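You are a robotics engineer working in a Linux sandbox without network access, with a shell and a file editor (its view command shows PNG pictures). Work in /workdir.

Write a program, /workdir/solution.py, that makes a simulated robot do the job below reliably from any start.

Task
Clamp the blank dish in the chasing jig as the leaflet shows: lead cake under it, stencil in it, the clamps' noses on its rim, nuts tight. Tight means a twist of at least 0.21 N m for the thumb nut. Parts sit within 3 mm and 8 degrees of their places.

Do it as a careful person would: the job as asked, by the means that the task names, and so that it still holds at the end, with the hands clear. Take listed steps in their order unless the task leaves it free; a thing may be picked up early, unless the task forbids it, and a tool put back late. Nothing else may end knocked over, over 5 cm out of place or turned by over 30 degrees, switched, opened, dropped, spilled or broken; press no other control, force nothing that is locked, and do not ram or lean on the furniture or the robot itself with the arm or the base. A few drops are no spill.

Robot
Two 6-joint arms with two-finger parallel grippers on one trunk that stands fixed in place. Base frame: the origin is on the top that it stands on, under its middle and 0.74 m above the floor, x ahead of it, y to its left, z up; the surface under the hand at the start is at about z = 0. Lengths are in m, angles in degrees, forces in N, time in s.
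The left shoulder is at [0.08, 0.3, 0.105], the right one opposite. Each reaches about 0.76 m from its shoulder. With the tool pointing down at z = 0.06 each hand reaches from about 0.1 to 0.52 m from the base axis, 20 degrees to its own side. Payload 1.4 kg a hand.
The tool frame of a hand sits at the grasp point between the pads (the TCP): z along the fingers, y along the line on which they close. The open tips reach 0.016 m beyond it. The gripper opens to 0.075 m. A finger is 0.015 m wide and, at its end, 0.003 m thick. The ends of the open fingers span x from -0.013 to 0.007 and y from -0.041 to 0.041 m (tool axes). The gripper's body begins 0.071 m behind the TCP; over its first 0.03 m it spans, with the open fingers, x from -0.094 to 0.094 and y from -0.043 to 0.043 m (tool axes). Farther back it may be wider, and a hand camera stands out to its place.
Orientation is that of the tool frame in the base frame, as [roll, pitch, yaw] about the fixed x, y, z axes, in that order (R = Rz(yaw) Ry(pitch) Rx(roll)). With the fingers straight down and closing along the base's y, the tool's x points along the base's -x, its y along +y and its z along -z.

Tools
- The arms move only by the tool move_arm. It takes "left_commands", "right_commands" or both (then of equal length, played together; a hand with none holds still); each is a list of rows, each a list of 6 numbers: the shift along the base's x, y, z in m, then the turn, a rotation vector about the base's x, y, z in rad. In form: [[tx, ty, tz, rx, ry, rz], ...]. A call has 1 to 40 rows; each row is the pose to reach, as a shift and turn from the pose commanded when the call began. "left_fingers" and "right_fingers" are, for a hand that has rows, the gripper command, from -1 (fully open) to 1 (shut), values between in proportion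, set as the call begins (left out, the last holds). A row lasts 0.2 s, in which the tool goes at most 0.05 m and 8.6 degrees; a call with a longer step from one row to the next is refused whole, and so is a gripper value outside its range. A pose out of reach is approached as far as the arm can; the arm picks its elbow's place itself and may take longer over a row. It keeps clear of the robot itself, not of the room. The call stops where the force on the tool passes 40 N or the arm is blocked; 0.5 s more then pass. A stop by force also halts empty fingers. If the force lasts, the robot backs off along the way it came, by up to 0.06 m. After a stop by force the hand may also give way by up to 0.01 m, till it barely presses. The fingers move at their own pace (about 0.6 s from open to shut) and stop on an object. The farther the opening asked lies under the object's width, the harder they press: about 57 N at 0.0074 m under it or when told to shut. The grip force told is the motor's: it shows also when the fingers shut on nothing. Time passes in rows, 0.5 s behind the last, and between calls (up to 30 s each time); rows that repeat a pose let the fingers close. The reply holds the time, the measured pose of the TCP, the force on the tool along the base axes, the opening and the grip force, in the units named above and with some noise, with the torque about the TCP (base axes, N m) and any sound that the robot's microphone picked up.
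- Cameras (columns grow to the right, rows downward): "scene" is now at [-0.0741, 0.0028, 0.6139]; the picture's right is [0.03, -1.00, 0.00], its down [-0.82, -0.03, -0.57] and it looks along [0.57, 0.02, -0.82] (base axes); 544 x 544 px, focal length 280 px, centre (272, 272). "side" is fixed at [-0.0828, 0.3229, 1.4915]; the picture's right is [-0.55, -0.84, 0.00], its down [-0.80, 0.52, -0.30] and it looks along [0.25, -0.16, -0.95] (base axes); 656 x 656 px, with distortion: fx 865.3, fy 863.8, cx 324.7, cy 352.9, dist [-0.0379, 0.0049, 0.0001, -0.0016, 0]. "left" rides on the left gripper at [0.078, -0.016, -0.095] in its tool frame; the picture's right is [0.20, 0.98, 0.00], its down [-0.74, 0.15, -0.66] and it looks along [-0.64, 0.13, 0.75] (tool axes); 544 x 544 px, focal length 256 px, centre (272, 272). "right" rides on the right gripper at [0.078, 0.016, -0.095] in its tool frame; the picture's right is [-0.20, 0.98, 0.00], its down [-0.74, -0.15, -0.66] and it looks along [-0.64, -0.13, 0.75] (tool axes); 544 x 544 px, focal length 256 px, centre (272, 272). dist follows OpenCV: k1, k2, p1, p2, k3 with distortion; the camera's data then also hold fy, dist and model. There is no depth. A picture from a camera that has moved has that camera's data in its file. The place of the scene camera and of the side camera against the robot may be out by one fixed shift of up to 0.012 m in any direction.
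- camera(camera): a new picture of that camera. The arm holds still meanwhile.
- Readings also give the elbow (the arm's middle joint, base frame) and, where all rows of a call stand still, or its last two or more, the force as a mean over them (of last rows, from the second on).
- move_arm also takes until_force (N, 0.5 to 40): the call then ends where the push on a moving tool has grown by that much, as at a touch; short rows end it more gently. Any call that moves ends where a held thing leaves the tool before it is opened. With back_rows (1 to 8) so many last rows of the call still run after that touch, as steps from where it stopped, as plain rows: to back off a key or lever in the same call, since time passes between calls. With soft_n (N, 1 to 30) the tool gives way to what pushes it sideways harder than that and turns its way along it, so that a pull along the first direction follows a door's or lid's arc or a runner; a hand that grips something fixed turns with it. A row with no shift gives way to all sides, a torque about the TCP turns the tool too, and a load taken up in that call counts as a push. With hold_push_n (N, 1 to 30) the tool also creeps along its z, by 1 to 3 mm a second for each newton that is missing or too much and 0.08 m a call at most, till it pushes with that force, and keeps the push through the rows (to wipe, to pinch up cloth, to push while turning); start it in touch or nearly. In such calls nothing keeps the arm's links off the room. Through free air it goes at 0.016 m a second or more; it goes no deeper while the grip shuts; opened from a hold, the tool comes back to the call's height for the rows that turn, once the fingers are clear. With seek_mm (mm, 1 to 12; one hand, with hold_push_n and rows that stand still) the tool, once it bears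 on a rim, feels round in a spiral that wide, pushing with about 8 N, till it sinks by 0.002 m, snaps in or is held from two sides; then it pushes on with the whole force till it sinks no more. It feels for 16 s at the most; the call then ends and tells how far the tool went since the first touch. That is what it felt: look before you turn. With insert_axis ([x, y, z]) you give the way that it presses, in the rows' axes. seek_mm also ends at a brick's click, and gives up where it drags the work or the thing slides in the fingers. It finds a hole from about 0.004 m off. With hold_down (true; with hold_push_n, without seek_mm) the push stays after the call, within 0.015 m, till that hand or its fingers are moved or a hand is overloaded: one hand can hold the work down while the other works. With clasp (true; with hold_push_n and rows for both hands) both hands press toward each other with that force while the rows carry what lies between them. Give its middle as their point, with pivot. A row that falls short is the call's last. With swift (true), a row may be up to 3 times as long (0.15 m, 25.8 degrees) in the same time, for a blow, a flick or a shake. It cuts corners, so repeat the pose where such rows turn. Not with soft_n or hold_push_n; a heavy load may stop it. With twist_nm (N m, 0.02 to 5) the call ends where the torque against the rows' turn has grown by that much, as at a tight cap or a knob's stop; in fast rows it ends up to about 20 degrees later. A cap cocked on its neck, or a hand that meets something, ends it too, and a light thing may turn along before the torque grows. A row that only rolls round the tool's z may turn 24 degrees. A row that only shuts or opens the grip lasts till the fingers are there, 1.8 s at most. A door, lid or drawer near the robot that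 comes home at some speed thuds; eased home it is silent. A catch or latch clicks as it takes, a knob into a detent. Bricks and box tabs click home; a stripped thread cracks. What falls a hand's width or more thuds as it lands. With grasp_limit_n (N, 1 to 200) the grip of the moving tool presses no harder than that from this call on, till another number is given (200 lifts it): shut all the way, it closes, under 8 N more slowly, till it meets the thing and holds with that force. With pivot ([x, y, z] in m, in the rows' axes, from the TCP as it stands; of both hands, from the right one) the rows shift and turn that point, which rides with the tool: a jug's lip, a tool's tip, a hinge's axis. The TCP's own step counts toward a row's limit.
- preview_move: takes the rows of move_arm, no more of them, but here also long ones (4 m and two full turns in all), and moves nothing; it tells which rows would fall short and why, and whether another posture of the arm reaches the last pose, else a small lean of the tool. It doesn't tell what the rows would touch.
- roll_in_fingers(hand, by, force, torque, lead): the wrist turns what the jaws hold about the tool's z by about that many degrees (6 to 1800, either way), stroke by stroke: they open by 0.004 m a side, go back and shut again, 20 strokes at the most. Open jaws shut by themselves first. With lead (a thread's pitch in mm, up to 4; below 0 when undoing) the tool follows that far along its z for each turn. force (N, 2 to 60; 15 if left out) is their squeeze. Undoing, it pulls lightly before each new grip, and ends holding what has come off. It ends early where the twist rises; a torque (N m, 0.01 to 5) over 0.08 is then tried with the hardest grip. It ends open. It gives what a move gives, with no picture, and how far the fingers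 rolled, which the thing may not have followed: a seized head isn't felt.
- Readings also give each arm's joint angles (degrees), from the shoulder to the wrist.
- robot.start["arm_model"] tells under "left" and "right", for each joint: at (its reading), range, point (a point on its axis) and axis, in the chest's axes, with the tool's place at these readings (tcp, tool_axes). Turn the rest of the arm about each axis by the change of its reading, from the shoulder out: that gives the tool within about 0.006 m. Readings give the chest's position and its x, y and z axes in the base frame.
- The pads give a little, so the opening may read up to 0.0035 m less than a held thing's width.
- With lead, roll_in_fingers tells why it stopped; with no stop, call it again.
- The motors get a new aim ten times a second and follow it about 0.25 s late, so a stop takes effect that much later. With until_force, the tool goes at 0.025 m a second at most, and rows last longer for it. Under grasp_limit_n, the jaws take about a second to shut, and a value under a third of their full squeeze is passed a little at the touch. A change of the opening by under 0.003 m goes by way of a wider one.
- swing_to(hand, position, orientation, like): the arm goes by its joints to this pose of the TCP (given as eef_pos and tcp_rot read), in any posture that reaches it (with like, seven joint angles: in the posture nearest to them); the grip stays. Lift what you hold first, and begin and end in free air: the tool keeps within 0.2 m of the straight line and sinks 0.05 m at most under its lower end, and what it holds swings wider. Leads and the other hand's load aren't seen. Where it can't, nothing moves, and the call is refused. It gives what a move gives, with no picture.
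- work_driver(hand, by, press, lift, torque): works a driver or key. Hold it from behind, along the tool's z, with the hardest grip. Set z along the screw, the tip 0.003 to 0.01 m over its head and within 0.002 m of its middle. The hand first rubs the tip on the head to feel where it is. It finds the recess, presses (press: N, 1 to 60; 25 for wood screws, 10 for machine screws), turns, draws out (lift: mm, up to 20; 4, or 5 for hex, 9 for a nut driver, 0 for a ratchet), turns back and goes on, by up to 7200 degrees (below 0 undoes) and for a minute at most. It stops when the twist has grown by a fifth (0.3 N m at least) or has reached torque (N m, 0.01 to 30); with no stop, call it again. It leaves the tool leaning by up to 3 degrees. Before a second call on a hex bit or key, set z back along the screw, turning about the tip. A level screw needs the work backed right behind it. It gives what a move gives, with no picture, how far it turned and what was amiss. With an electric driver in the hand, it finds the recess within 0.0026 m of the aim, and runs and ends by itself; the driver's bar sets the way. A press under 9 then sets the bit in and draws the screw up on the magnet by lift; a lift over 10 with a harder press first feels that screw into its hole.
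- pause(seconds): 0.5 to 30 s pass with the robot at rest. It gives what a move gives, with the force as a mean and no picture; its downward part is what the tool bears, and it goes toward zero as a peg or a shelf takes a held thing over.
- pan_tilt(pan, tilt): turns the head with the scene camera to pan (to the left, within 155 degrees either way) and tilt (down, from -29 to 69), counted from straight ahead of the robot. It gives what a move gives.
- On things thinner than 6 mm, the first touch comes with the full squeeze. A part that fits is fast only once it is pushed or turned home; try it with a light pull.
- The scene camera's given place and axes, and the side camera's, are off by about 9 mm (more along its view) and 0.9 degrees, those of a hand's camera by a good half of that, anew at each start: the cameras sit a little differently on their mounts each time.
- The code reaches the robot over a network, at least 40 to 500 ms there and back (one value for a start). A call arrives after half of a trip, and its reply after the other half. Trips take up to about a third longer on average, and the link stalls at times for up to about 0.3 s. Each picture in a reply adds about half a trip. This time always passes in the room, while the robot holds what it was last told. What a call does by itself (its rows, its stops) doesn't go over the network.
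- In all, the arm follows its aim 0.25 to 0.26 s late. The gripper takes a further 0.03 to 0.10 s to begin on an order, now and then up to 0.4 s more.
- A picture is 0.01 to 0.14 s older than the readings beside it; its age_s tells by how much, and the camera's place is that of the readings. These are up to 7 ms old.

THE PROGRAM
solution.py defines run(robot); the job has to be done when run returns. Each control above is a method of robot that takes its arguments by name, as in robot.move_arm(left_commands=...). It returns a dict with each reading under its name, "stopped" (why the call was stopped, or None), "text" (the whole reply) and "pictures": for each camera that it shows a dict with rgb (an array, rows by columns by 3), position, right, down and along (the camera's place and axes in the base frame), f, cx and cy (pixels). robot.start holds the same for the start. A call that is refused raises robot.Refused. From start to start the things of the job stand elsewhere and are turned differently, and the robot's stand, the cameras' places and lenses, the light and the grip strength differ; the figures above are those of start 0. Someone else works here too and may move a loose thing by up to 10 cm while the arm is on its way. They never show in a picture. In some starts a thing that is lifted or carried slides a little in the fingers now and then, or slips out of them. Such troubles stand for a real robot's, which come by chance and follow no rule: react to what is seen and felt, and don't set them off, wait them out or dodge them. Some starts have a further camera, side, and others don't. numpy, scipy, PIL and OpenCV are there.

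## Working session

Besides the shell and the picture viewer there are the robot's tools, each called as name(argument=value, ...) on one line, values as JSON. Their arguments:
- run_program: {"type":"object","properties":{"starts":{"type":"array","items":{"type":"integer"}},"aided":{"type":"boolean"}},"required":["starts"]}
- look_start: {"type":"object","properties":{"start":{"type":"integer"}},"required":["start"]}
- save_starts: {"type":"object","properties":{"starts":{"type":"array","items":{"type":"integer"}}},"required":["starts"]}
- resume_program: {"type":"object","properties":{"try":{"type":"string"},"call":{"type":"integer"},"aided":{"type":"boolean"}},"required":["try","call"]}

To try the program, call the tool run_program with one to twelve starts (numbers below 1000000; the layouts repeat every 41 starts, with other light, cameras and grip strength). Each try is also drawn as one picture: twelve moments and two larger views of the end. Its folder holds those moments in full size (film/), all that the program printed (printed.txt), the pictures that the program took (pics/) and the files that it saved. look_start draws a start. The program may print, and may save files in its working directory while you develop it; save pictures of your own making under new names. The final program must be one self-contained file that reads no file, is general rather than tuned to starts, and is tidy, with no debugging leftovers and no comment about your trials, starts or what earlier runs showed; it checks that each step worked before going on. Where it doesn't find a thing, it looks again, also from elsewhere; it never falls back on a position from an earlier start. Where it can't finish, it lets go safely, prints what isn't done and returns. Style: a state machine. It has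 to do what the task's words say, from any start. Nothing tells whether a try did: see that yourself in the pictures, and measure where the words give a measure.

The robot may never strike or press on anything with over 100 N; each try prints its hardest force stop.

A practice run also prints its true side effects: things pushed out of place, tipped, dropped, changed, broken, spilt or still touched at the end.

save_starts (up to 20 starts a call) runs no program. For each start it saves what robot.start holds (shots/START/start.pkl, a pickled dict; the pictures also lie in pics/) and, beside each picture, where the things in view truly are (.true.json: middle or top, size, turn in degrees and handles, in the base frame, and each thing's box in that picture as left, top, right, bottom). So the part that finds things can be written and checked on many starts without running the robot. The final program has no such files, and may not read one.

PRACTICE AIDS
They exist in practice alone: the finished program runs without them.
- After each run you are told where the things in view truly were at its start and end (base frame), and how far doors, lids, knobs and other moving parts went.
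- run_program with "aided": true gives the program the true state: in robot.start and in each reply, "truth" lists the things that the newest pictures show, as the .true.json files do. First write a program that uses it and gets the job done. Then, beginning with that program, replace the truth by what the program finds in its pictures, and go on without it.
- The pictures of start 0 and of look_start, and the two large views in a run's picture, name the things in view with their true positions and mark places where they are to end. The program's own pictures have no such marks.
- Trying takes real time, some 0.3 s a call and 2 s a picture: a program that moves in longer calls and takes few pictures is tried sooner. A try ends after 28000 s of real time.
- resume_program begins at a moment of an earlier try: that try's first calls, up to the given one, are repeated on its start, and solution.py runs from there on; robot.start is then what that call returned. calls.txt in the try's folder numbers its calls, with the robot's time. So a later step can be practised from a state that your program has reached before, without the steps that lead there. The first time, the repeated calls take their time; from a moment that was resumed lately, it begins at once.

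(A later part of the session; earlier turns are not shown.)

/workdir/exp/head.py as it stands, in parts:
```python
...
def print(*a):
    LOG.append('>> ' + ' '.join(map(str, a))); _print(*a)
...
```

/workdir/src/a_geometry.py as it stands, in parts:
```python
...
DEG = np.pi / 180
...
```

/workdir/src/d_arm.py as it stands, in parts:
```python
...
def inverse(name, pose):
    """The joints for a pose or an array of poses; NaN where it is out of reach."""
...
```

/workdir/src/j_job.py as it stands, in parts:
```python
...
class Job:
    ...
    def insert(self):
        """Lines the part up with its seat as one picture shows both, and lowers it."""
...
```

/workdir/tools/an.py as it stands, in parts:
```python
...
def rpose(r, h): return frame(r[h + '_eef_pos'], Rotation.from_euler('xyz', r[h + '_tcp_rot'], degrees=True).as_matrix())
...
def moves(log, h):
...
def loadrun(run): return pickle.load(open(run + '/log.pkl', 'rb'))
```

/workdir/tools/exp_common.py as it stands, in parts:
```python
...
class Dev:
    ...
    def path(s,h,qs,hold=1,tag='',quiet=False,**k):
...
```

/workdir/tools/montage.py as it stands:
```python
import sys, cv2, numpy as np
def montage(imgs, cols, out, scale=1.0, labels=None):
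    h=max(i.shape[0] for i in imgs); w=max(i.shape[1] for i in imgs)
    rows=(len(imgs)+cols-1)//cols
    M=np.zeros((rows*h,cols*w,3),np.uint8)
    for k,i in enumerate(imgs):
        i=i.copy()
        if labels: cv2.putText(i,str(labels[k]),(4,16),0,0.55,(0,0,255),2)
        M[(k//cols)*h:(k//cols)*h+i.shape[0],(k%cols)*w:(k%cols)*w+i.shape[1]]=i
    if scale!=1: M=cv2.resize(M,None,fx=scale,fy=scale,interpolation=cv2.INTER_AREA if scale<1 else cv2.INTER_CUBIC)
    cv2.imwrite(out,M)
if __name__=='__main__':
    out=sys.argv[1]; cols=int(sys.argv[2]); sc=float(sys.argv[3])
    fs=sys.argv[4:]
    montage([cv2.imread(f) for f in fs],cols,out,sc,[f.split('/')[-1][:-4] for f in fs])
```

```bash
cd /workdir && cat src/j_job.py
```

```text
# ---------------------------------------------------------------- the job

WEIGHTS = {'cake': 3.8, 'dish': 2.9, 'stencil': 0.7, 'clamp': 0.7, 'nut': 0.7}
# How far above its seat a part first meets the jig, and how far from its seat it may end.
ENTRIES = {'cake': 4 * MM, 'dish': 5 * MM, 'stencil': 3 * MM, 'clamp': 30 * MM, 'nut': 10 * MM}
LEEWAYS = {'cake': 2.6 * MM, 'dish': 2.6 * MM, 'stencil': 2.4 * MM, 'clamp': 2.8 * MM, 'nut': 3.0 * MM}
NUT_TIGHT_HEIGHT, NUT_GRIP_HEIGHT = 68.5 * MM, 75 * MM
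TIGHT_READING = 0.6
MOST_TROUBLES = 30


class Job:
    """The state machine. Each state is a method that returns the next one."""

    def __init__(self, robot):
        self.link = Link(robot)
        self.arms = [Arm(self.link, name) for name in SIDES]
        self.world = World(self.arms)
        self.scene_error = np.eye(4)
        self.arm = self.part = self.plan = self.hold = self.step = self.looks = None
        self.calibrated, self.troubles = False, 0

    def run(self):
        state = self.find_fixtures
        while state:
            try:
                note(self, state.__name__)  #DEV
                state = state()
            except Trouble as trouble:
                print(f'{state.__name__}: {trouble}')
                self.troubles += 1
                if state == self.finish or self.troubles > MOST_TROUBLES + 3:
                    break
                state = self.recover
        self.report()

    # ------------------------------------------------------------ states

    def find_fixtures(self):
        """Takes the arms out of the way and finds the jig and the leaflet with the head's camera."""
        world, (pan, tilt) = self.world, np.array(self.link.readings['head pan, tilt']) * DEG
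        for arm in self.arms:
            self.park(arm)
        for swing, turn in ((75, 0), (100, 20), (50, -20), (120, 0)):
            for arm in self.arms:
                self.choose_parking(arm, swing)
                self.park(arm)
            view = self.link.scene(pan + turn * DEG, tilt)
            world.jig = world.leaflet = None
            jig = find_jig(view, world.in_the_way(), 0.5 * DEG)
            leaflet = find_leaflet(view, world.in_the_way(), level(jig.pose))
            note(self, 'fixtures', show(jig.pose), jig.quality, show(leaflet.pose), leaflet.quality)  #DEV
            if jig.quality > 0.5 and leaflet.quality > 0.75:
                world.jig, world.leaflet = (flat(*fit.pose[:2, 3], yaw_of(fit.pose)) for fit in (jig, leaflet))
                self.scene_error = world.jig @ inv(level(jig.pose))
                return self.calibrate
        raise Trouble('the jig or the leaflet is not to be seen')

    def calibrate(self):
        """Looks at the jig from several postures of each arm to learn where the hands truly are."""
        world = self.world
        calibration = Calibration(self.arms, world.jig)
        for arm in sorted(self.arms, key=lambda a: np.linalg.norm(base_of(a.name) - world.jig[:3, 3])):
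            self.choose_parking(arm)
            options = viewpoints(self.space(arm), world.jig[:3, 3] + 20 * MM * UP, 0.22, 0.40)
            used, good = [], 0
            while good < 4 and len(used) < 8 and len(options):
                if used:
                    scores = np.linalg.norm((options[:, None] - used) * [2, 1.5, 1, 1.3, 1.5, 0.6], axis=2).min(1)
                else:
                    scores = -posture_cost(options)
                distances = np.linalg.norm(arm.pose_at(options)[:, :3, 3] - world.jig[:3, 3], axis=1)
                used.append(options[np.argmax(scores - 3 * distances)])
                self.travel(arm, used[-1])
                view = arm.look()
                span, slack = (24, 2) if good else (54, 3)
                fit = view.search(JIG, [calibration.jig], span, (15 * MM,) * 3 + (4 * DEG,) * 3, slack, 8)
                note(self, 'view', view.index, np.round(used[-1] / DEG), show(fit.pose), round(fit.quality, 2), fit.count)  #DEV
                if fit.quality > 0.45 and fit.count > 120:
                    calibration.add(arm, view, fit)
                    good += 1
            note(self, arm.name, arm.errors[:6] / DEG, arm.errors[6:] / MM, show(inv(MOUNTS[arm.name]) @ arm.mount), arm.mount_quality)  #DEV
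            if good < 2:
                raise Trouble(f'the {arm.name} camera does not find the jig')
        note(self, 'jig', show(calibration.jig), [show(inv(calibration.jig) @ a.pose_at(q) @ a.mount @ s) for a, q, s, w in calibration.sightings])  #DEV
        correction = calibration.jig @ inv(world.jig)
        world.jig, world.leaflet = calibration.jig, correction @ world.leaflet
        self.scene_error, self.calibrated = correction @ self.scene_error, True
        return self.choose

    def choose(self):
        """Takes the leaflet's next open step and the part that suits it best."""
        world = self.world
        for self.step, seat in enumerate(SEATS):
            self.part = world.seated(self.step)
            if self.part is None:
                break
            if seat.kind == 'nut' and not self.part.tight:
                return self.tighten
        else:
            return self.finish
        options = [(plan_move(world, part, world.jig @ self.goal()), part) for part in world.loose(seat.kind)]
        options = [option for option in options if option[0].arm]
        if not options:
            return self.search
        self.plan, self.part = min(options, key=lambda o: o[0].cost + 3 * o[1].failures + 40 * self.blocks_seat(o[1]))
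        return self.approach

    def search(self):
        """Takes one more look around for the part that is wanted."""
        self.looks = self.looks or self.ways_to_look()
        look = next(self.looks, None)
        if look is None:
            print(f'No {SEATS[self.step].kind} was found that can be picked up.')
            return self.finish
        look()
        note(self, [(p.kind, np.round(p.pose[:2, 3] / MM).tolist()) for p in self.world.parts if p.seat is None])  #DEV
        return self.choose

    def approach(self):
        """Hovers over the part and plans anew from what the hand's camera shows there."""
        world, part = self.world, self.part
        for _ in range(4):
            plan = self.plan
            arm = self.arm = plan.arm
            note(self, 'plan', part.kind, arm.name, show(plan.tool), round(plan.cost, 1), plan.spot is not None and show(plan.spot))  #DEV
            self.travel(arm, arm.need(backed(plan.tool, HOVER)), FULL_OPENING)
            view = arm.look()
            if not self.locate(view, part, 25 * MM):
                world.parts.remove(part)
                world.take_in(view, arm)
                return self.choose
            world.take_in(view, arm, part)
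            self.plan = plan_move(world, part, world.jig @ self.goal())
            if self.plan.arm is None:
                return self.choose
            change = untwist(inv(plan.tool) @ self.plan.tool)
            if self.plan.arm is arm and np.linalg.norm(change[:3]) < 15 * MM and np.linalg.norm(change[3:]) < 20 * DEG:
                return self.grasp
        raise Trouble(f'no grip of the {part.kind} holds up to a close look')

    def grasp(self):
        arm, part, grip = self.arm, self.part, self.plan.grip
        turn = inv(part.pose) @ self.plan.tool
        near = HEIGHTS[part.kind] + 7 * MM - apply(grip.tool, (0, 0, TIP))[2]
        arm.glide(backed(self.plan.tool, near), opening=grip.opening)
        if not self.locate(arm.look(), part, 5 * MM):
            raise Trouble(f'the {part.kind} is not where it was')
        tool = part.pose @ turn
        arm.settle(backed(tool, near), PAD, 1.2 * MM)
        arm.glide(tool, 6 * MM, free=False)
        arm.settle(tool, PAD, 2 * MM, 1.8 * MM, 3, free=False)
        offset = untwist(inv(arm.pose) @ tool)
        arm.set_fingers(0)
        note(self, 'shut', np.round(offset * UNITS, 1), arm.width)  #DEV
        if abs(arm.width - grip.width) > 3.5 * MM:
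            raise Trouble(f'the fingers did not close on the {part.kind}')
        self.hold = twist(offset * [1, 0, 1, 0, 1, 0]) @ inv(grip.tool)
        arm.load = (WEIGHTS[part.kind], apply(self.hold, (0, 0, 8 * MM)))
        arm.glide(backed(tool, HOVER), 10 * MM, free=False)
        self.measure_hold(arm.look())
        return self.carry

    def carry(self):
        """Takes the part over its seat, or over a free spot if it has to be gripped anew."""
        world, arm, part = self.world, self.arm, self.part
        grip, blocks = self.plan.grip._replace(tool=inv(self.hold)), world.blocks(part, arm)
        poses = alike(part.kind, world.jig @ self.goal() if self.plan.spot is None else self.plan.spot)
        costs = holding_costs(arm, [grip], poses, blocks)[0]
        if not np.isfinite(costs.min()):
            self.plan = self.plan._replace(spot=nearest_spot(world, arm, part, grip))
            return self.carry
        self.target = poses[costs.argmin()]
        self.travel(arm, arm.need(backed(self.target @ grip.tool, HOVER)))
        return self.insert if self.plan.spot is None else self.put_down

    def put_down(self):
        arm, part = self.arm, self.part
        self.measure_hold(arm.look())
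        tool = self.target @ inv(self.hold)
        arm.glide(backed(tool, 8 * MM), 10 * MM)
        arm.glide(raised(tool, -3 * MM), 4 * MM, free=False)
        self.release(tool)
        if not self.locate(arm.look(), part, 15 * MM):
            self.world.parts.remove(part)
        return self.choose

    def insert(self):
        """Lines the part up with its seat as one picture shows both, and lowers it."""
        arm, kind, jig = self.arm, self.part.kind, self.world.jig
        seat = inv(jig) @ self.target
        for attempt in range(4):
            view = arm.look()
            self.measure_hold(view)
            jig = self.measure_jig(view, jig)
            tool = jig @ seat @ inv(self.hold)
            poised = arm.pose_at(arm.dipped(arm.need(raised(tool, ENTRIES[kind])), -5 * MM))
            miss = apply(poised, self.hold[:3, 3]) - apply(view.tool, self.hold[:3, 3])
            note(self, 'miss', np.round(miss / MM, 1))  #DEV
            if attempt and np.linalg.norm(miss[:2]) < 0.8 * MM:
                break
            if not attempt:
                arm.glide(raised(poised, 3 * MM), 8 * MM)
            arm.settle(poised, self.hold[:3, 3], 0.5 * MM if attempt else 1.5 * MM)

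        def height():
            return (inv(jig @ seat) @ arm.pose @ self.hold)[2, 3]

        arm.follow([arm.dipped(arm.joints, height() - max(ENTRIES[kind] - 8 * MM, -3 * MM))], False, stride=3 * MM)
        note(self, 'dipped', show(inv(jig @ seat) @ arm.pose @ self.hold))  #DEV
        if kind in ('clamp', 'nut'):
            arm.glide(raised(tool, max(ENTRIES[kind] - 16 * MM, -4 * MM)), 4 * MM, free=False)
            if height() > ENTRIES[kind] - 4.5 * MM:
                raise Trouble(f'the {kind} missed the stud')
        if kind == 'clamp':
            arm.glide(raised(tool, -4 * MM), 4 * MM, free=False)
            note(self, 'down', show(inv(jig @ seat) @ arm.pose @ self.hold))  #DEV
            for turn in (3, 6):
                if height() > 2 * MM:
                    arm.follow([arm.need(jig @ seat @ flat(0, 0, side * turn * DEG, -5 * MM) @ inv(self.hold))
                                for side in (1, -1, 0)], False, turn=2 * DEG)
        note(self, 'home', show(inv(jig @ seat) @ arm.pose @ self.hold))  #DEV
        self.release(tool)
        self.part.pose = self.target
        return self.inspect

    def inspect(self):
        """Checks that the part sits in its place."""
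        world, part, seat = self.world, self.part, SEATS[self.step]
        view = self.arm.look()
        jig = self.measure_jig(view, world.jig)
        fit = self.measure_part(view, part, jig @ inv(world.jig) @ part.pose, 8 * MM, 3 * MM, 3 * DEG)
        offset = inv(jig @ seat.pose) @ fit.pose
        note(self, 'seated', show(offset), round(fit.quality, 2), fit.count)  #DEV
        if fit.quality < 0.4:
            world.parts.remove(part)
            raise Trouble(f'the {part.kind} is not to be seen in the jig')
        part.pose = level(world.jig @ inv(jig) @ fit.pose)
        if np.linalg.norm(offset[:2, 3]) > LEEWAYS[part.kind] or abs(offset[2, 3]) > 3 * MM or tilt_of(offset) > 4 * DEG \
                or (part.kind == 'clamp' and abs(yaw_of(offset)) > 6 * DEG):
            raise Trouble(f'the {part.kind} does not sit in its place')
        part.seat, self.looks = self.step, None
        return self.choose

    def tighten(self):
        """Screws the nut down stroke by stroke until it resists."""
        world, nut = self.world, self.part
        stud = raised(STUDS[self.step % 3], NUT_GRIP_HEIGHT)
        arm, grip, turns = plan_stroke(world, nut, (world.jig @ stud)[:3, 3])
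        self.arm, self.plan = arm, Plan(0, arm, grip, None, None)

        def tools(jig, headings, height=0.0):
            return frame((jig @ stud)[:3, 3] + height * UP, rz(headings)) @ grip.tool

        self.travel(arm, arm.need(tools(world.jig, turns[0], 28 * MM)), grip.opening)
        jig = self.measure_jig(arm.look(), world.jig)
        arm.settle(tools(jig, turns[0], 22 * MM), PAD, 1.5 * MM)
        arm.glide(tools(jig, turns[0]), 6 * MM)
        while not nut.tight:
            if nut.turned > 11 * 360 * DEG:
                nut.turned = 0.0
                raise Trouble('the nut turns without getting tight')
            arm.settle(tools(jig, turns[0]), PAD, 1.5 * MM, rounds=4)
            arm.set_fingers(0)
            if abs(arm.width - grip.width) > 3.5 * MM:
                raise Trouble('the fingers did not close on the nut')
            index = self.turn_nut(arm, nut, [arm.need(tool) for tool in tools(jig, turns, -1.5 * MM)])
            arm.follow([arm.joints], False, rest=1)
            arm.set_fingers(grip.opening)
            if not nut.tight:
                arm.follow([arm.need(tool) for tool in tools(jig, turns[index::-1])], False)
        arm.glide(raised(arm.pose, 25 * MM), free=False)
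        nut.pose = world.jig @ raised(STUDS[self.step % 3], NUT_TIGHT_HEIGHT)
        return self.choose

    def recover(self):
        """Gets the hand clear after a trouble and finds where to go on."""
        arm, part = self.arm, self.part
        if self.hold is not None and arm.width < self.plan.grip.width - 3.5 * MM:
            print(f'The {part.kind} has slipped out.')
            self.world.parts.remove(part)
            self.hold, arm.load, self.looks = None, None, None
        if part is not None:
            part.failures += 1
        if arm is not None:
            if self.hold is None and self.plan is not None:
                arm.follow([arm.joints], False, opening=max(self.plan.grip.opening, arm.width), rest=4)
            self.rise(arm)
        if self.hold is not None:
            if part.failures % 3 == 0 or self.troubles > MOST_TROUBLES:
                self.plan = self.plan._replace(spot=nearest_spot(self.world, arm, part, self.plan.grip))
            return self.carry
        if self.troubles > MOST_TROUBLES:
            return self.finish
        return self.choose if self.calibrated else self.find_fixtures

    def finish(self):
        for arm in self.arms:
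            self.park(arm)

    def report(self):
        parts = [self.world.seated(index) for index in range(len(SEATS))]
        missing = [f'a {seat.kind} is not in its place' for seat, part in zip(SEATS, parts) if part is None]
        missing += ['a nut is not tight' for part in parts if part and part.kind == 'nut' and not part.tight]
        print('Not done: ' + '; '.join(missing) + '.' if missing else 'The dish is clamped in the jig.')

    # ------------------------------------------------------------ moving

    def space(self, arm, opening=FULL_OPENING):
        if self.hold is None or arm is not self.arm:
            return Space(arm, self.world.blocks(mover=arm), opening)
        points = SHAPES[self.part.kind].rows[:, :3]
        points = apply(self.hold, points[::len(points) // 70 + 1])
        return Space(arm, self.world.blocks(self.part, arm), arm.width, np.c_[points, np.zeros(len(points))])

    def travel(self, arm, q, opening=None):
        for other in self.arms:
            if other is not arm:
                self.park(other)
        arm.recover_aim()
        arm.follow(self.space(arm).route(q), opening=opening, stride=35 * MM if self.hold is None else 22 * MM)

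    def choose_parking(self, arm, swing=75):
        options = TUCKED + np.outer(swing + np.array([0, 20, -20, 40, -40, -60]), np.eye(6)[0]) * SIDES[arm.name] * DEG
        self.world.parking[arm] = options[np.argmax(np.minimum(self.space(arm).room(options), 25 * MM))]

    def park(self, arm):
        if np.abs(arm.joints - self.world.parking[arm]).max() > 4 * DEG:
            arm.recover_aim()
            arm.follow(self.space(arm).route(self.world.parking[arm]))

    def rise(self, arm):
        """Lifts the hand straight off what it is near to."""
        for height in (45 * MM, 25 * MM, 10 * MM):
            if arm.pose[2, 3] < 0.13 and usable(arm.joints_for(backed(arm.pose, height)), DEG):
                arm.glide(backed(arm.pose, height), 8 * MM, free=False)
                break

    def release(self, tool):
        arm = self.arm
        self.part.pose = level(arm.pose @ self.hold)
        if self.plan.spot is not None:
            self.part.pose[2, 3] = 0.0
        arm.load = None
        arm.follow([arm.joints], False, rest=1)
        self.hold = None
        arm.set_fingers(self.plan.grip.opening)
        arm.glide(backed(tool, 25 * MM), 8 * MM, free=False)
        arm.glide(backed(tool, HOVER), opening=FULL_OPENING)

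    def turn_nut(self, arm, nut, path):
        """Turns along the path, in steps that shorten as the nut nears its seat; tells how far it got."""
        index, torque = 0, 0.0
        while index < len(path) - 1 and not nut.tight:
            count = 1 if torque > 0.35 else 2 if torque > 0.22 else 5 if nut.turned > 1500 * DEG else len(path)
            part = path[index + 1:index + 1 + count]
            arm.follow(part, False)
            index, nut.turned = index + len(part), nut.turned + len(part) * STROKE_STEP
            torque = self.link.readings[arm.name + '_torque'][2]
            nut.tight = torque > TIGHT_READING
            TORQUES.append((round(nut.turned / DEG), torque, round(arm.width / MM, 1)))  #DEV
        note(self, 'stroke', *TORQUES); TORQUES.clear()  #DEV
        return index

    # ------------------------------------------------------------ looking

    def goal(self):
        return SEATS[self.step].pose

    def blocks_seat(self, part):
        """0 for a part that lies badly in the seat that is to be filled, else 1."""
        return float(apart(part.pose, self.world.jig @ self.goal()) > 30 * MM)

    def ways_to_look(self):
        def with_head():
            for arm in self.arms:
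                self.park(arm)
            for pan in (-55, 0, 55):
                view = self.link.scene(pan * DEG, 60 * DEG)
                view.pose = self.scene_error @ view.pose
                self.world.take_in(view)

        def with_hand(place):
            arm = self.arm = min(self.arms, key=lambda a: np.linalg.norm(base_of(a.name) - place))
            options = viewpoints(self.space(arm), place, 0.22, 0.34)
            if len(options):
                self.travel(arm, options[np.argmin(posture_cost(options) + np.abs(options - arm.joints).sum(1))],
                            FULL_OPENING)
                self.world.take_in(arm.look(), arm)

        yield with_head
        side = -1 if SEATS[self.step].kind in ('clamp', 'nut') else 1
        for y, x in itertools.product((0.2, 0.42, 0.0, -0.2, -0.42), (-0.22, -0.02, 0.18)):
            yield partial(with_hand, apply(self.world.jig, (x, side * y, 0)))

    def screened(self, view, but):
        """The view with the parts that may stand in front of the wanted one."""
        view = copy.copy(view)
        for part in self.world.parts:
            held = part is self.part and self.hold is not None
            if part is not but and (held or part.seat is not None):
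                view.screens = view.screens + SHAPES[part.kind].moved(view.tool @ self.hold if held else part.pose).solids
        return view

    def measure_part(self, view, part, pose, reach, height, tilt):
        wide = part.kind == 'clamp' and part.distance > 0.3
        poses = pose @ (TURNS if wide else frame(axes=rz(np.array([0, -12, 12] if part.kind == 'clamp' else [0]) * DEG)))
        span = int(reach * view.focal / np.linalg.norm(view.pose[:3, 3] - pose[:3, 3])) + 3
        return view.search(SHAPES[part.kind], list(poses), span, spread_of(part.kind, reach, height, tilt, 15 * DEG))

    def locate(self, view, part, reach):
        """Finds a loose part near its expected place."""
        rest = part.pose if part.pose[2, 3] > 8 * MM else shifted(part.pose, -part.pose[2, 3] * UP)
        fit = self.measure_part(view, part, rest, reach, 1.0 * MM, 0.5 * DEG)
        note(self, 'locate', view.index, part.kind, show(fit.pose), round(fit.quality, 2), fit.count, off_truth(self, part.kind, fit.pose))  #DEV
        if fit.quality < 0.5:
            return False
        part.pose, part.distance = level(fit.pose), np.linalg.norm(view.pose[:3, 3] - fit.pose[:3, 3])
        return True

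    def measure_hold(self, view):
        """Finds how the part lies between the fingers."""
        kind, pad = self.part.kind, frame(PAD)
        if abs(self.arm.width - self.plan.grip.width) > 3.5 * MM:
            raise Trouble(f'the {kind} is not held as it was')
        loose = 4 * DEG if kind == 'dish' else 0.7 * DEG
        seeds = [view.tool @ pad @ frame(axes=rx(a * DEG)) for a in ((0, -2.5, 2.5, -5, 5) if kind == 'dish' else [0])]
        fit = view.search(SHAPES[kind].moved(inv(pad) @ self.hold), seeds, 12,
                          (3 * MM, 0.8 * MM, 2.5 * MM, loose, 2.5 * DEG, loose))
        change = inv(view.tool @ pad) @ fit.pose
        note(self, 'hold', view.index, show(change), round(fit.quality, 2), fit.count, off_truth(self, kind, fit.pose @ inv(pad) @ self.hold))  #DEV
        if fit.quality > 0.4:
            self.hold = pad @ change @ inv(pad) @ self.hold

    def measure_jig(self, view, jig):
        fit = self.screened(view, None).search(JIG, [jig], 8, (3 * MM,) * 3 + (0.6 * DEG,) * 3)
        note(self, 'jig', view.index, show(inv(self.world.jig) @ fit.pose), round(fit.quality, 2), fit.count)  #DEV
        return fit.pose if fit.quality > 0.35 else jig


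def run(robot):
    job = Job(robot)
    try:  #DEV
        job.run()  #DEV
    finally:  #DEV
        dump(job)  #DEV
    return  #DEV
    job.run()
```

```bash
cd /workdir && cat tools/an.py && ls tools runs && wc -l runs/014_start0/notes.txt && sed -n 185,260p runs/014_start0/notes.txt | cut -c1-200
```

```text
import sys, glob, pickle, types
def load_src(pattern='src/[a-z]_*.py'):
    m = types.ModuleType('S'); src = ''.join(open(f).read() for f in sorted(glob.glob('/workdir/' + pattern)))
    exec(compile('VERBOSE=False\nVIEWS=[]\n' + src, 'S', 'exec'), m.__dict__); return m
S = load_src(); globals().update({k: v for k, v in S.__dict__.items() if not k.startswith('__')})
np.set_printoptions(precision=2, suppress=True, linewidth=220)
def rpose(r, h): return frame(r[h + '_eef_pos'], Rotation.from_euler('xyz', r[h + '_tcp_rot'], degrees=True).as_matrix())
def jac(h, q):
    T = forward(h, q); J = np.zeros((6, 6))
    for i in range(6):
        U = forward(h, q + 1e-6 * np.eye(6)[i]); J[:3, i] = (U - T)[:3, 3] / 1e-6; J[3:, i] = turn_of(U[:3, :3] @ T[:3, :3].T) / 1e-6
    return J
def moves(log, h):
    aim = rpose(log[0][2], h); q = inverse(h, aim); out = []
    for i, (c, a, r, p) in enumerate(log):
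        if c == 'swing_to' and a['hand'] == h: aim = frame(a['position'], Rotation.from_euler('xyz', a['orientation'], degrees=True).as_matrix())
        elif c == 'move_arm' and h + '_commands' in a:
            x = np.array(a[h + '_commands'][-1]); aim = frame(aim[:3, 3] + x[:3], Rotation.from_rotvec(x[3:]).as_matrix() @ aim[:3, :3])
        else: continue
        q1 = inverse(h, rpose(r, h))
        out.append(dict(i=i, aim=inverse(h, aim), q=q1, dq=q1 - q, tau=jac(h, q1).T @ np.r_[r[h + '_contact_force'], r[h + '_torque']], r=r, a=a)); q = q1
    return out
from montage import montage
def getview(run, D, index):
    v = [v for v in D['views'] if v['index'] == index][0]
    pic = dict(D['log'][index][3][v['name']]); pic['rgb'] = cv2.imread(picfile(run, D, index))[..., ::-1].copy()
    view = View(pic, v['pose']); view.blocked[385:] = True; view.tool = v['pose'] @ inv(v['mount']); view.joints = v['joints']; view.name = v['name']
    view.screens = fingers_shape(v['width']).moved(view.tool).solids; view.truth = D['log'][index][2].get('truth'); view.width = v['width']; view.index = index
    return view
def draw(view, items=(), z=2, roi=None):
    im = cv2.resize(np.ascontiguousarray(view.rgb[..., ::-1]), None, fx=z, fy=z, interpolation=cv2.INTER_CUBIC)
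    for shape, pose, col in items:
        for u, v in view.edges(shape, pose)[1]: cv2.circle(im, (int(((u + 0.5) * z - 0.5) * 16), int(((v + 0.5) * z - 0.5) * 16)), 14, col, -1, cv2.LINE_AA, 4)
    if roi is not None:
        u, v, s = map(int, roi); im = np.pad(im, ((s * z, s * z), (s * z, s * z), (0, 0)))[max(v, 0) * z:(max(v, 0) + 2 * s) * z, max(u, 0) * z:(max(u, 0) + 2 * s) * z]
    return np.ascontiguousarray(im)

def picfile(run, D, index):
    name = D['log'][index][1]['camera']; calls = [i for i, l in enumerate(D['log']) if l[0] == 'camera' and l[1]['camera'] == name]
    files = sorted(glob.glob(f'{run}/pics/*_{name}.png'), key=lambda f: int(f.split('/')[-1].split('_')[0]))
    return files[len(files) - len(calls) + calls.index(index)]
def loadrun(run): return pickle.load(open(run + '/log.pkl', 'rb'))
runs:
003_start5
004_start0
005_start0
006_start0
007_start0
008_start0
009_start0
010_start0
011_start0
012_start0
013_start0
014_start0

tools:
an.py
e1.py
e2.py
e3.py
e4.py
edges0.py
exp_common.py
jig0.py
kin0.py
lib0.py
montage.py
shapefit.py
t1.py
t10.py
t11.py
t12.py
t13.py
t14.py
t15.py
t2.py
t3.py
t4.py
t4b.py
t5.py
t6.py
t7.py
t8.py
t9.py
457 runs/014_start0/notes.txt
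282 t632 dipped [ 0.1 -1.7 29. ] [ 0.4  0.2 -0.1]
>> insert: the clamp missed the stud
283 t635 recover
284 t638 carry
285 t640 insert
286 t640 hold 286 [0.  0.1 0. ] [-0.1  0.2 -0. ] 0.91 81 off [-1.   0.   0.7] yaw 1 tilt 1
286 t640 jig 286 [ 0.6 -0.7 -0.3] [ 0.1  0.2 -0. ] 0.78 145
286 t640 miss [ -0.3  -0.8 -21.2]
290 t647 hold 290 [ 0.2 -0.  -0.3] [-0.1 -0.2  0. ] 0.84 81 off [-1.1 -0.5  1.7] yaw 0 tilt 1
290 t647 jig 290 [ 0.7 -1.   0.4] [ 0.2  0.3 -0. ] 0.9 124
290 t647 miss [1.  0.3 0.5]
291 t647 hold 291 [ 0.  0. -0.] [-0.1 -0.   0. ] 0.83 81 off [-1.2 -0.4  0.9] yaw 0 tilt 1
291 t647 jig 291 [ 0.7 -1.3  0.5] [0.3 0.3 0.1] 0.89 126
291 t647 miss [1.  0.1 0.3]
292 t647 hold 292 [-0.1 -0.   0.1] [-0.  0.  0.] 0.83 81 off [-1.  -0.4  1. ] yaw 0 tilt 1
292 t647 jig 292 [ 0.6 -1.3  0.4] [0.3 0.3 0.1] 0.88 127
292 t647 miss [0.8 0.  0.2]
293 t653 dipped [ 1.1 -1.1 28.1] [ 0.5 -0.1  0.1]
>> insert: the clamp missed the stud
294 t656 recover
295 t659 carry
296 t661 insert
297 t661 hold 297 [-0.1  0.   0.2] [-0.   0.2 -0.1] 0.92 81 off [-0.4  0.4  0.5] yaw -0 tilt 1
297 t661 jig 297 [ 0.9 -0.5 -0.1] [ 0.1  0.3 -0. ] 0.81 147
297 t661 miss [  2.6   0.1 -20. ]
305 t675 hold 305 [-0.1 -0.1  0.1] [ 0.  -0.1 -0.1] 0.88 81 off [-0.1 -1.2  0. ] yaw -0 tilt 1
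305 t675 jig 305 [ 0.5 -1.9 -0.1] [0.2 0.3 0.1] 0.85 125
305 t675 miss [-0.2 -1.6  0.5]
313 t689 hold 313 [-0.  -0.   0.1] [ 0. -0.  0.] 0.88 81 off [ 1.3 -2.2  0.7] yaw -0 tilt 1
313 t689 jig 313 [ 2.1 -2.2  0.5] [ 0.3  0.3 -0.1] 0.86 129
313 t689 miss [ 2.  -0.5 -1.4]
323 t704 hold 323 [ 0.   0.1 -0.1] [-0.   0.1 -0. ] 0.89 81 off [ 1.2 -2.6  0.5] yaw -0 tilt 1
323 t704 jig 323 [ 2.  -2.9  0.2] [ 0.3  0.3 -0.1] 0.85 129
323 t704 miss [-0.  -0.7 -0.7]
324 t708 dipped [ 0.5 -0.9 29. ] [ 0.3  0.1 -0.3]
>> insert: the clamp missed the stud
325 t712 recover
326 t715 carry
327 t719 put_down
328 t719 hold 328 [-0. -0. -0.] [-0.1  0.  -0. ] 0.88 81 off [-1.7 -2.2  0.8] yaw 0 tilt 1
335 t733 locate 335 clamp [ 302.3 -158.4   -0.3] [  -0.1   -0.  -149.2] 0.71 117 off [-0.3 -1.1 -0.3] yaw 1 tilt 0
335 t733 choose
335 t733 approach
335 t733 plan clamp left [ 61.1 517.4  17.3] [-180.     0.  -137.4] 10.9 [336.2 226.    0. ] [ 0.  0. 75.]
338 t746 locate 338 clamp [101.2 526.3   0.1] [  0.    0.  119.6] 0.12 92 off [-376.6  601.9    0.1] yaw 49 tilt 0
338 t746 choose
338 t746 approach
338 t746 plan clamp left [175.2 742.8  18.3] [180.   10.  -32.1] 3.2 False
340 t757 locate 340 clamp [197.4 740.9  -0.2] [  -0.    -0.  -179.8] 0.31 103 off [-280.1  816.9   -0.2] yaw 109 tilt 0
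340 t757 choose
340 t757 approach
340 t757 plan clamp left [357.5 651.8  18.1] [ 180.    10.  -156.8] 11.7 [371.3 471.    0. ] [  0.   0. 120.]
342 t766 locate 342 clamp [373.5 690.2   0.1] [  0.   -0.  -97.9] 0.16 108 off [-104.4  766.6    0.1] yaw -169 tilt 0
342 t766 choose
342 t766 approach
342 t766 plan clamp right [471.8 -83.8  18.3] [-180.    10.  -107.6] 12.1 [196.1 -89.    0. ] [ 0.  0. 90.]
345 t782 locate 345 clamp [481.7 -76.7  -1.5] [ 0.   0.2 70.6] 0.59 103 off [ 3.5 -1.1 -1.5] yaw -0 tilt 0
345 t782 grasp
347 t787 locate 347 clamp [484.3 -77.4  -0.9] [ 0.1 -0.1 75.5] 0.59 103 off [ 1.1 -2.9 -0.9] yaw -0 tilt 0
352 t798 shut [-0.3 -0.2  1.  -0.1 -0.   0.1] 0.0192
354 t801 hold 354 [-0.1  0.1  0.8] [ 0.2 -0.3 -0.1] 0.76 82 off [ 2.2 -3.4 -1.4] yaw -0 tilt 1
354 t801 carry
355 t807 put_down
356 t807 hold 356 [ 0.4 -0.  -0.6] [0.2 0.6 0.1] 0.76 83 off [-0.1 -0.8  2.1] yaw -0 tilt 1
363 t820 locate 363 clamp [197.1 -86.6   0.2] [-0.2 -0.1 74.9] 0.59 103 off [-0.1  2.   0.2] yaw -0 tilt 0
363 t820 choose
363 t820 approach
363 t820 plan clamp left [197.9 -83.3  18.3] [180.   10.   74.9] 3.1 False
366 t838 locate 366 clamp [197.1 -93.4  -0.3] [-0.1  0.1 76.9] 0.63 117 off [-0.  -4.8 -0.3] yaw 2 tilt 0
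366 t838 grasp
368 t843 locate 368 clamp [197.3 -90.9   0.7] [ 0.1  0.3 74.1] 0.57 117 off [ 0.2 -2.3  0.7] yaw -1 tilt 0
371 t850 shut [-0.3 -1.3  0.2  0.1  0.1  0.2] 0.0195
373 t853 hold 373 [ 1.9 -0.3 -2.1] [-0.2 -0.8 -0.1] 0.73 76 off [ 2.  -2.1  4.4] yaw -1 tilt 2
373 t853 carry
374 t859 insert
375 t859 hold 375 [0.  0.1 0.6] [ 0.1  0.8 -0.1] 0.67 77 off [5.  0.4 0.4] yaw -0 tilt 1
```

```bash
cd /workdir && sed -n 260,457p runs/014_start0/notes.txt | cut -c1-180 | grep -v -E ' (hold|jig) ' | head -150
```

```text
375 t859 miss [  4.9  -1.9 -20.4]
383 t872 miss [0.  0.1 1.4]
384 t876 dipped [ 0.1 -0.1 26.4] [-0.1 -1.6  0.4]
386 t882 down [ 1.3 -0.8  0.9] [ 0.  -0.2  0.2]
386 t882 home [ 1.3 -0.8  0.9] [ 0.  -0.2  0.2]
390 t889 inspect
391 t889 seated [ 1.2 -0.1  3. ] [-1.   0.   0.5] 0.76 117
391 t889 choose
391 t889 approach
391 t889 plan clamp left [303.4 430.   17.1] [180.    0.  -76.4] 2.4 False
393 t899 locate 393 clamp [317.5 468.5  -0. ] [-0.   0.  25.7] 0.08 104 off [-106.9  438.3  -56. ] yaw -154 tilt 0
393 t899 choose
393 t899 approach
393 t899 plan clamp left [137.  665.2  17.5] [ 180.     0.  -156.7] 2.4 False
395 t909 locate 395 clamp [166.6 675.1   0. ] [ -0.    0.  -89.9] 0.2 108 off [-257.4  645.6  -56. ] yaw 90 tilt 0
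395 t909 choose
395 t909 approach
395 t909 plan clamp right [ 428.1 -398.6   18.3] [180.   28.  120.4] 6.7 False
398 t923 locate 398 clamp [ 455.6 -429.6    0.1] [-0.  -0.  27.9] 0.12 121 off [  47.2 -274.8    0.1] yaw -167 tilt 0
398 t923 choose
398 t923 approach
398 t923 plan clamp right [ 401.1 -158.    18. ] [-180.    28.  -165.8] 6.2 False
400 t932 locate 400 clamp [ 405.9 -156.1   -0.7] [   0.2   -0.3 -165.7] 0.6 117 off [-1.7 -1.  -0.7] yaw -1 tilt 0
400 t932 grasp
402 t937 locate 402 clamp [ 405.7 -158.    -0.9] [   0.    -0.3 -165. ] 0.67 121 off [-1.8 -2.9 -0.9] yaw -0 tilt 0
407 t947 shut [ 0.5  0.3 -1.3 -0.4 -0.1  0.1] 0.0192
409 t950 carry
410 t955 insert
411 t955 miss [ -0.1   2.7 -19.1]
414 t960 miss [ 2.1 -3.3  2.6]
418 t966 miss [0.2 0.  1.8]
419 t970 dipped [-0.4 -0.5 27.9] [-0.3 -0.3 -0.1]
>> insert: the clamp missed the stud
420 t973 recover
421 t976 carry
422 t978 insert
423 t978 miss [ -2.8   3.8 -17.1]
426 t982 miss [ 0.9 -1.8  2.4]
428 t985 miss [0.3 0.1 2. ]
429 t989 dipped [-0.7 -0.3 28.3] [-0.1 -0.5 -0.2]
431 t995 down [ 1.7 -0.9  0.4] [-0.  -0.2 -0.2]
431 t995 home [ 1.7 -0.9  0.4] [-0.  -0.2 -0.2]
435 t1003 inspect
436 t1003 seated [ 2.1 -0.3  2.6] [ 1.6 -0.6  1.2] 0.62 117
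436 t1003 choose
436 t1003 approach
436 t1003 plan clamp right [ 300.9 -158.7   16.6] [-180.     0.  -151.3] 9.8 [ 301. -159.    0.] [  0.   0. 120.]
438 t1011 locate 438 clamp [ 302.2 -159.5   -0.8] [   0.1   -0.  -151.8] 0.64 117 off [-0.4 -2.3 -0.8] yaw -2 tilt 0
438 t1011 grasp
440 t1017 locate 440 clamp [ 300.8 -159.4   -0.7] [  -0.1   -0.1 -150.3] 0.58 117 off [-1.7 -2.1 -0.7] yaw -0 tilt 0
446 t1029 shut [ 0.7 -0.3  1.9 -0.  -0.   0.1] 0.0194
448 t1032 carry
449 t1037 put_down
457 t1050 locate 457 clamp [ 299.1 -158.7   -1.4] [  0.   -0.2 118.7] 0.67 117 off [-1.6 -1.2 -1.4] yaw -1 tilt 0
457 t1050 choose
457 t1050 approach
457 t1050 plan clamp right [ 300.8 -161.7   16.8] [180.   10.  -61.3] 3.2 False
459 t1060 locate 459 clamp [ 300.1 -157.2   -1.4] [ -0.1   0.2 120. ] 0.59 103 off [-0.7  0.4 -1.4] yaw -0 tilt 0
459 t1060 grasp
461 t1065 locate 461 clamp [ 301.1 -158.4   -1.1] [ -0.    0.2 119.6] 0.56 103 off [ 0.4 -0.7 -1.1] yaw -0 tilt 0
464 t1072 shut [ 0.  -0.3  0.3  0.3  0.  -0. ] 0.0194
466 t1075 carry
467 t1079 insert
468 t1079 miss [  2.1  -0.1 -22.2]
471 t1083 miss [ 0.9 -1.7 -1.2]
486 t1106 miss [ 0.  -0.1  1.3]
487 t1109 dipped [-1.9  0.4 22.8] [ 0.1  1.3 -0.2]
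489 t1115 down [-3.3  1.4  2. ] [-0.1  0.9 -0.1]
491 t1124 home [-2.7  2.1  2.6] [ 0.   0.4 -0. ]
495 t1132 inspect
496 t1132 seated [-1.  -0.3  1. ] [-2.2  0.3 -0.6] 0.88 103
496 t1132 choose
496 t1132 approach
496 t1132 plan nut left [353.4 385.1  18.2] [-180.   10. -165.] 2.3 False
499 t1144 locate 499 nut [380.  395.2   0. ] [ 0. -0. -0.] 0.14 76 off [154.  577.2  -0.5] yaw -0 tilt 0
499 t1144 choose
499 t1144 approach
499 t1144 plan nut left [415.  334.2  18.5] [ 180.   10. -180.] 2.0 False
501 t1150 locate 501 nut [442.5 313.4   0.1] [-0. -0.  0.] 0.09 76 off [216.5 495.4  -0.4] yaw -0 tilt 0
501 t1150 choose
501 t1150 approach
501 t1150 plan nut left [406.3 194.5  18.6] [180.  10. 165.] 2.1 False
503 t1156 locate 503 nut [384.5 172.8   0. ] [-0.  0. -0.] 0.14 76 off [158.5 354.8  -0.5] yaw -0 tilt 0
503 t1156 choose
503 t1156 approach
503 t1156 plan nut left [ 151.4 -168.5   18.9] [180.  10. 105.] 2.6 False
>> approach: the left arm stopped: out of reach
504 t1164 recover
>> recover: the left arm stopped: out of reach
506 t1167 recover
>> recover: the left arm stopped: out of reach
508 t1170 recover
>> recover: the left arm stopped: out of reach
510 t1174 recover
512 t1178 choose
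512 t1178 approach
512 t1178 plan nut left [ 222.8 -179.1   18.4] [-180.   20.  120.] 2.8 False
>> approach: swing_to was refused: it found no way there; nothing moved
512 t1178 recover
513 t1181 choose
513 t1181 approach
513 t1181 plan nut left [ 39.  808.8  19. ] [180.  20. -90.] 3.6 False
>> approach: swing_to was refused: it found no way there; nothing moved
513 t1181 recover
514 t1184 choose
514 t1184 approach
514 t1184 plan nut right [ 361.1 -302.5   16.8] [ 180.   28. -180.] 5.0 False
>> approach: swing_to was refused: it found no way there; nothing moved
514 t1184 recover
515 t1187 choose
515 t1187 approach
515 t1187 plan nut right [   1.5 -756.3   19. ] [180.  28.  30.] 5.7 False
>> approach: swing_to was refused: it found no way there; nothing moved
515 t1187 recover
516 t1192 choose
516 t1192 approach
516 t1192 plan nut left [ 222.8 -179.1   18.4] [-180.   20.  120.] 2.8 False
>> approach: swing_to was refused: it found no way there; nothing moved
516 t1192 recover
>> recover: the left arm stopped: out of reach
517 t1195 recover
518 t1197 choose
518 t1197 approach
518 t1197 plan nut right [ -37.5 -758.4   19. ] [180.  28.  15.] 5.9 False
>> approach: swing_to was refused: it found no way there; nothing moved
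518 t1197 recover
519 t1200 choose
519 t1200 approach
519 t1200 plan nut left [ 39.  808.8  19. ] [180.  20. -90.] 3.6 False
>> approach: swing_to was refused: it found no way there; nothing moved
519 t1200 recover
520 t1203 choose
520 t1203 approach
520 t1203 plan nut right [ 361.1 -302.5   16.8] [ 180.   28. -180.] 5.0 False
>> approach: swing_to was refused: it found no way there; nothing moved
520 t1203 recover
521 t1206 choose
521 t1206 approach
521 t1206 plan nut right [   1.5 -756.3   19. ] [180.  28.  30.] 5.7 False
>> approach: swing_to was refused: it found no way there; nothing moved
521 t1206 recover
522 t1210 choose
522 t1210 approach
522 t1210 plan nut right [ -37.5 -758.4   19. ] [180.  28.  15.] 5.9 False
>> approach: swing_to was refused: it found no way there; nothing moved
522 t1210 recover
523 t1213 choose
523 t1213 approach
523 t1213 plan nut left [ 39.  808.8  19. ] [180.  20. -90.] 3.6 False
>> approach: swing_to was refused: it found no way there; nothing moved
```

```bash
cd /workdir && sed -n 1,75p runs/014_start0/notes.txt | cut -c1-260; ls runs/014_start0; ls runs/014_start0/pics | wc -l
```

```text
0 t0 find_fixtures
6 t14 fixtures [317.7  37.1   2.3] [-0.2  0.4  0.4] 0.7338007688522339 [630.1  -0.2  -0.2] [-0.1 -0.   1.3] 1.0
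6 t14 calibrate
8 t22 view 8 [-45.  -5. 116.  41.   3. -10.] [323.5  14.9  23.5] [-0.5  2.1 -0.2] 0.23 571
10 t27 view 10 [-21.  17.  90.  79.  39. 112.] [338.   16.6  13.9] [-2.6 -1.1  1.6] 0.37 568
12 t34 view 12 [-92. -33. 130.  68. -42. -76.] [352.8  48.2  63. ] [ 0.4  1.2 -1.9] 0.28 546
14 t40 view 14 [-63.  24.  74.  78. -23.  62.] [318.6   2.4  -2.9] [-6.5  1.3  1.1] 0.72 549
16 t47 view 16 [ -63.   10.   96.   75.  -32. -105.] [318.8   9.6   5.8] [-3.1  0.2  1.5] 0.39 436
18 t51 view 18 [-22.  19.  88.  71.  25. -78.] [337.   17.8  12.7] [-4.8 -3.2 -0.1] 0.7 429
20 t58 view 20 [ -8. -18. 128.  43.  40.  69.] [318.8  24.8   3.9] [-0.1  0.2 -0.5] 0.71 471
22 t65 view 22 [-67. -12. 129.  33. -34. -60.] [332.7  25.8   2.4] [-0.5 -0.5 -0.6] 0.66 521
22 t65 left [-1.03  0.11  1.28  3.62 -3.65  0.99] [17.68 -4.66  1.13] [-3.4  3.  -9.1] [0.  0.1 0.1] 0.9872351288795471
25 t79 view 25 [62. 12. 96. 50.  8. -7.] [341.   17.2  -4.9] [-1.4  0.9 -0.5] 0.5 537
27 t84 view 27 [  8.  20.  79.  82. -47. -75.] [322.9  37.6   4.7] [0.  2.5 0.1] 0.7 605
29 t90 view 29 [ 27.  36.  67.  82. -25.  69.] [333.6  29.5  -0.5] [0.4 0.7 0.9] 0.74 414
31 t95 view 31 [74. 31. 67. 82. 42. 73.] [336.4  30.1   2.4] [0.8 0.2 0.3] 0.62 592
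31 t95 right [-0.37  0.54  0.61 -4.13 -0.22 -0.13] [-14.84  -0.86   5.37] [ 0.3 -2.2 -4.8] [ 0.2 -0.  -0. ] 0.9512439370155334
31 t95 jig [336.1  31.    0. ] [ 0.  0. -0.] ['[ 1.5  1.2 -0.3] [0.  0.4 0.1]', '[-0.4 -0.3 -1.4] [-0.4  0.1 -0. ]', '[-0.9  0.1  0.5] [-0.1 -0.1 -0. ]', '[ 0.3 -0.7  0.8] [-0.2 -0.2 -0.1]', '[ 0.7  2.1 -0.3] [ 1.3 -0.4 -0.6]', '[ 0.   0.4 -0.1] [ 0.5  0.4 -0.
31 t95 choose
31 t95 search
38 t113 [('clamp', [286.0, 139.0]), ('clamp', [340.0, -228.0]), ('clamp', [112.0, -661.0]), ('clamp', [466.0, 73.0]), ('nut', [-43.0, -760.0]), ('nut', [-3.0, -759.0]), ('stencil', [443.0, 430.0]), ('dish', [236.0, 250.0]), ('clamp', [478.0, -75.0]), ('clamp',
38 t113 choose
38 t113 search
40 t119 [('clamp', [286.0, 139.0]), ('clamp', [340.0, -228.0]), ('clamp', [112.0, -661.0]), ('clamp', [466.0, 73.0]), ('nut', [-43.0, -760.0]), ('nut', [-3.0, -759.0]), ('stencil', [443.0, 430.0]), ('clamp', [478.0, -75.0]), ('clamp', [385.0, -236.0]), ('nut',
40 t119 choose
40 t119 approach
40 t119 plan cake left [119.7 146.5  18.7] [180.   0. 135.] 2.3 False
42 t124 locate 42 cake [123.9 146.5   0.6] [-0.   0.1 -0. ] 1.0 78 off [ 0.9 -1.5  0.6] yaw -0 tilt 0
42 t124 grasp
44 t128 locate 44 cake [123.2 147.5   0.2] [-0.   0.2 -0. ] 0.98 78 off [ 0.2 -0.5  0.2] yaw -0 tilt 0
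48 t136 shut [ 0.3  0.8  0.1 -0.2  0.4 -0.1] 0.0541
50 t139 hold 50 [-0.1  0.3 -0.1] [ 0.2 -0.4 -0. ] 0.98 61 off [ 1.5 -0.3  0.2] yaw 0 tilt 0
50 t139 carry
51 t143 insert
52 t143 hold 52 [ 0.6 -0.2 -1.1] [ 0.2  0.1 -0. ] 0.77 61 off [ 1.9  2.9 -0.1] yaw 0 tilt 1
52 t143 jig 52 [ 0.4  1.3 -0.3] [-0.3  0.5  0.1] 0.74 351
52 t143 miss [  1.5  -2.4 -51.4]
56 t151 hold 56 [ 0.1  0.  -0.1] [ 0.1  0.2 -0. ] 0.94 61 off [1.2 1.8 0.7] yaw 0 tilt 1
56 t151 jig 56 [ 0.2  0.  -0.1] [-0.5  0.2 -0.1] 0.7 296
56 t151 miss [-0.1 -0.3 -0. ]
57 t155 dipped [-1.6 -0.2  3.6] [0.1 0.7 0.1]
57 t155 home [-1.6 -0.2  3.6] [0.1 0.7 0.1]
61 t163 inspect
62 t163 jig 62 [0.2 0.  1.3] [-0.4  0.3 -0.1] 0.69 387
62 t163 seated [-0.4  0.4  0.5] [  1.7  -2.9 -45. ] 0.81 78
62 t163 choose
62 t163 approach
62 t163 plan dish left [262.3 305.7  25.6] [180.   0. 150.] 0.8 False
64 t168 locate 64 dish [231.6 248.6  -1. ] [0.4 0.5 0. ] 0.72 93 off [-2.2  1.5 -1.5] yaw -0 tilt 0
64 t168 grasp
66 t173 locate 66 dish [229.6 249.7  -0.9] [-0.3  0.7 -0. ] 0.75 86 off [-4.2  2.8 -1.4] yaw -0 tilt 0
71 t184 shut [-0.2 -0.6 -0.6  0.1 -0.3  0.1] 0.0055
73 t187 hold 73 [-2.7  0.3  1.1] [ 2.8 -0.8 -3. ] 0.38 76 off [-2.3 -0.8 11.4] yaw 0 tilt 8
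73 t187 carry
74 t193 insert
75 t193 hold 75 [-0.8 -0.5 -0.7] [ 3.3 -1.1 -3. ] 0.48 73 off [-1.1 -2.  12.3] yaw 0 tilt 8
75 t193 jig 75 [-2.3 -0.2 -0.6] [-0.2  0.5 -0.3] 0.74 153
75 t193 miss [ -3.    2.2 -52.8]
91 t220 hold 91 [-0.7 -0.3 -2. ] [ 0.  -2.   1.6] 0.52 69 off [-1.6  1.  13.7] yaw 0 tilt 8
91 t220 jig 91 [-1.6  2.9  0.1] [-0.1  0.5  0.1] 0.68 174
91 t220 miss [ 0.8  5.1 -6.6]
106 t246 hold 106 [ 0.   0.6 -1.4] [-1.6 -0.9 -0.3] 0.57 71 off [-0.5  1.5 12.7] yaw 0 tilt 8
106 t246 jig 106 [-2.3  2.7 -0.2] [-0.1  0.6 -0.1] 0.66 183
106 t246 miss [ 0.5  3.  -5.9]
121 t270 hold 121 [-0.4  0.1 -0.1] [-0.4 -0.3  0.1] 0.58 71 off [ 0.2  1.4 12.9] yaw 0 tilt 8
121 t270 jig 121 [-2.1  2.8  0.4] [-0.2  0.6  0. ] 0.65 181
121 t270 miss [ 1.   3.4 -5.4]
136 t300 dipped [ 0.7 -5.8  8.9] [-3.6  1.2  1.3]
136 t300 home [ 0.7 -5.8  8.9] [-3.6  1.2  1.3]
140 t308 inspect
141 t308 jig 141 [-1.2  1.6  1.1] [-0.4  0.5  0.1] 0.63 323
141 t308 seated [-1.1 -0.4 -0.9] [  0.4  -0.  -15. ] 0.88 86
141 t308 choose
141 t308 approach
141 t308 plan stencil left [435.5 428.7  33.5] [-180.    0. -150.] 0.8 False
calls.txt
film
film.png
log.pkl
notes.txt
pics
printed.txt
solution.py
236
```

```bash
cd /workdir && cat > /tmp/a.py <<'E'
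import sys; sys.path.insert(0,'tools')
from an import *
D = loadrun('runs/014_start0')
for i in range(502, 514):
    c,a,r,p = D['log'][i]
    print(i, c, {k:(v if not isinstance(v,list) or len(v)<8 and not isinstance(v[0],list) else len(v)) for k,v in a.items()}, r.get('stopped'))
    print('    ', r['text'][:420].replace('\n',' | '))
    print('    ', r.get('left_joint angles'), np.round(inverse('left', rpose(r,'left'))/DEG,1))
for m in moves(D['log'],'left'):
    if 500<=m['i']<=510: print(m['i'], m['aim']/DEG, m['q']/DEG)
E
python3 /tmp/a.py; sed -n 500,515p runs/014_start0/calls.txt | cut -c1-250
```

```text
502 move_arm {'left_commands': 8, 'left_fingers': -1.0} None
     t: 1155.7 | left_eef_pos: [0.4076, 0.1851, 0.0815] | left_tcp_rot: [-176.2, 15.4, 166.4] | left_contact_force: [-9.2, 2.5, -2.9] | left_mean force: [-8.29, 2.74, -2.58] | left_torque: [-0.04, -0.04, -0.09] | left_gripper_width: 0.0752 | left_finger_force: 0.0 | left_joint angles: [16.6, 16.3, 0.0, 95.3, 52.9, 87.0, 2.9] | left_elbow: [0.1485, 0.2727, 0.358] | right_eef_pos: [0.0991, -0.457, 0.2216] | right_tcp_rot: [-179.7, 27.2, 103.4] | r
     [16.6, 16.3, 0.0, 95.3, 52.9, 87.0, 2.9] [-16.6  16.3  95.2  52.9   3.   -2.9]
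503 camera {'camera': 'left'} None
     taken
500 1149.6 s move_arm
501 1149.9 s camera
502 1155.7 s move_arm
503 1156.1 s camera
504 1163.8 s move_arm
505 1165.7 s move_arm
506 1167.2 s move_arm
507 1169.1 s move_arm
508 1170.5 s move_arm
509 1172.4 s move_arm
510 1173.9 s move_arm
511 1175.7 s move_arm
512 1177.7 s move_arm
513 1181.0 s move_arm
514 1184.3 s move_arm
515 1187.4 s move_armTraceback (most recent call last):
  File "/tmp/a.py", line 8, in <module>
    print('    ', r.get('left_joint angles'), np.round(inverse('left', rpose(r,'left'))/DEG,1))
                                                                       ~~~~~^^^^^^^^^^
  File "/workdir/tools/an.py", line 7, in rpose
    def rpose(r, h): return frame(r[h + '_eef_pos'], Rotation.from_euler('xyz', r[h + '_tcp_rot'], degrees=True).as_matrix())
                                  ~^^^^^^^^^^^^^^^^
KeyError: 'left_eef_pos'
```

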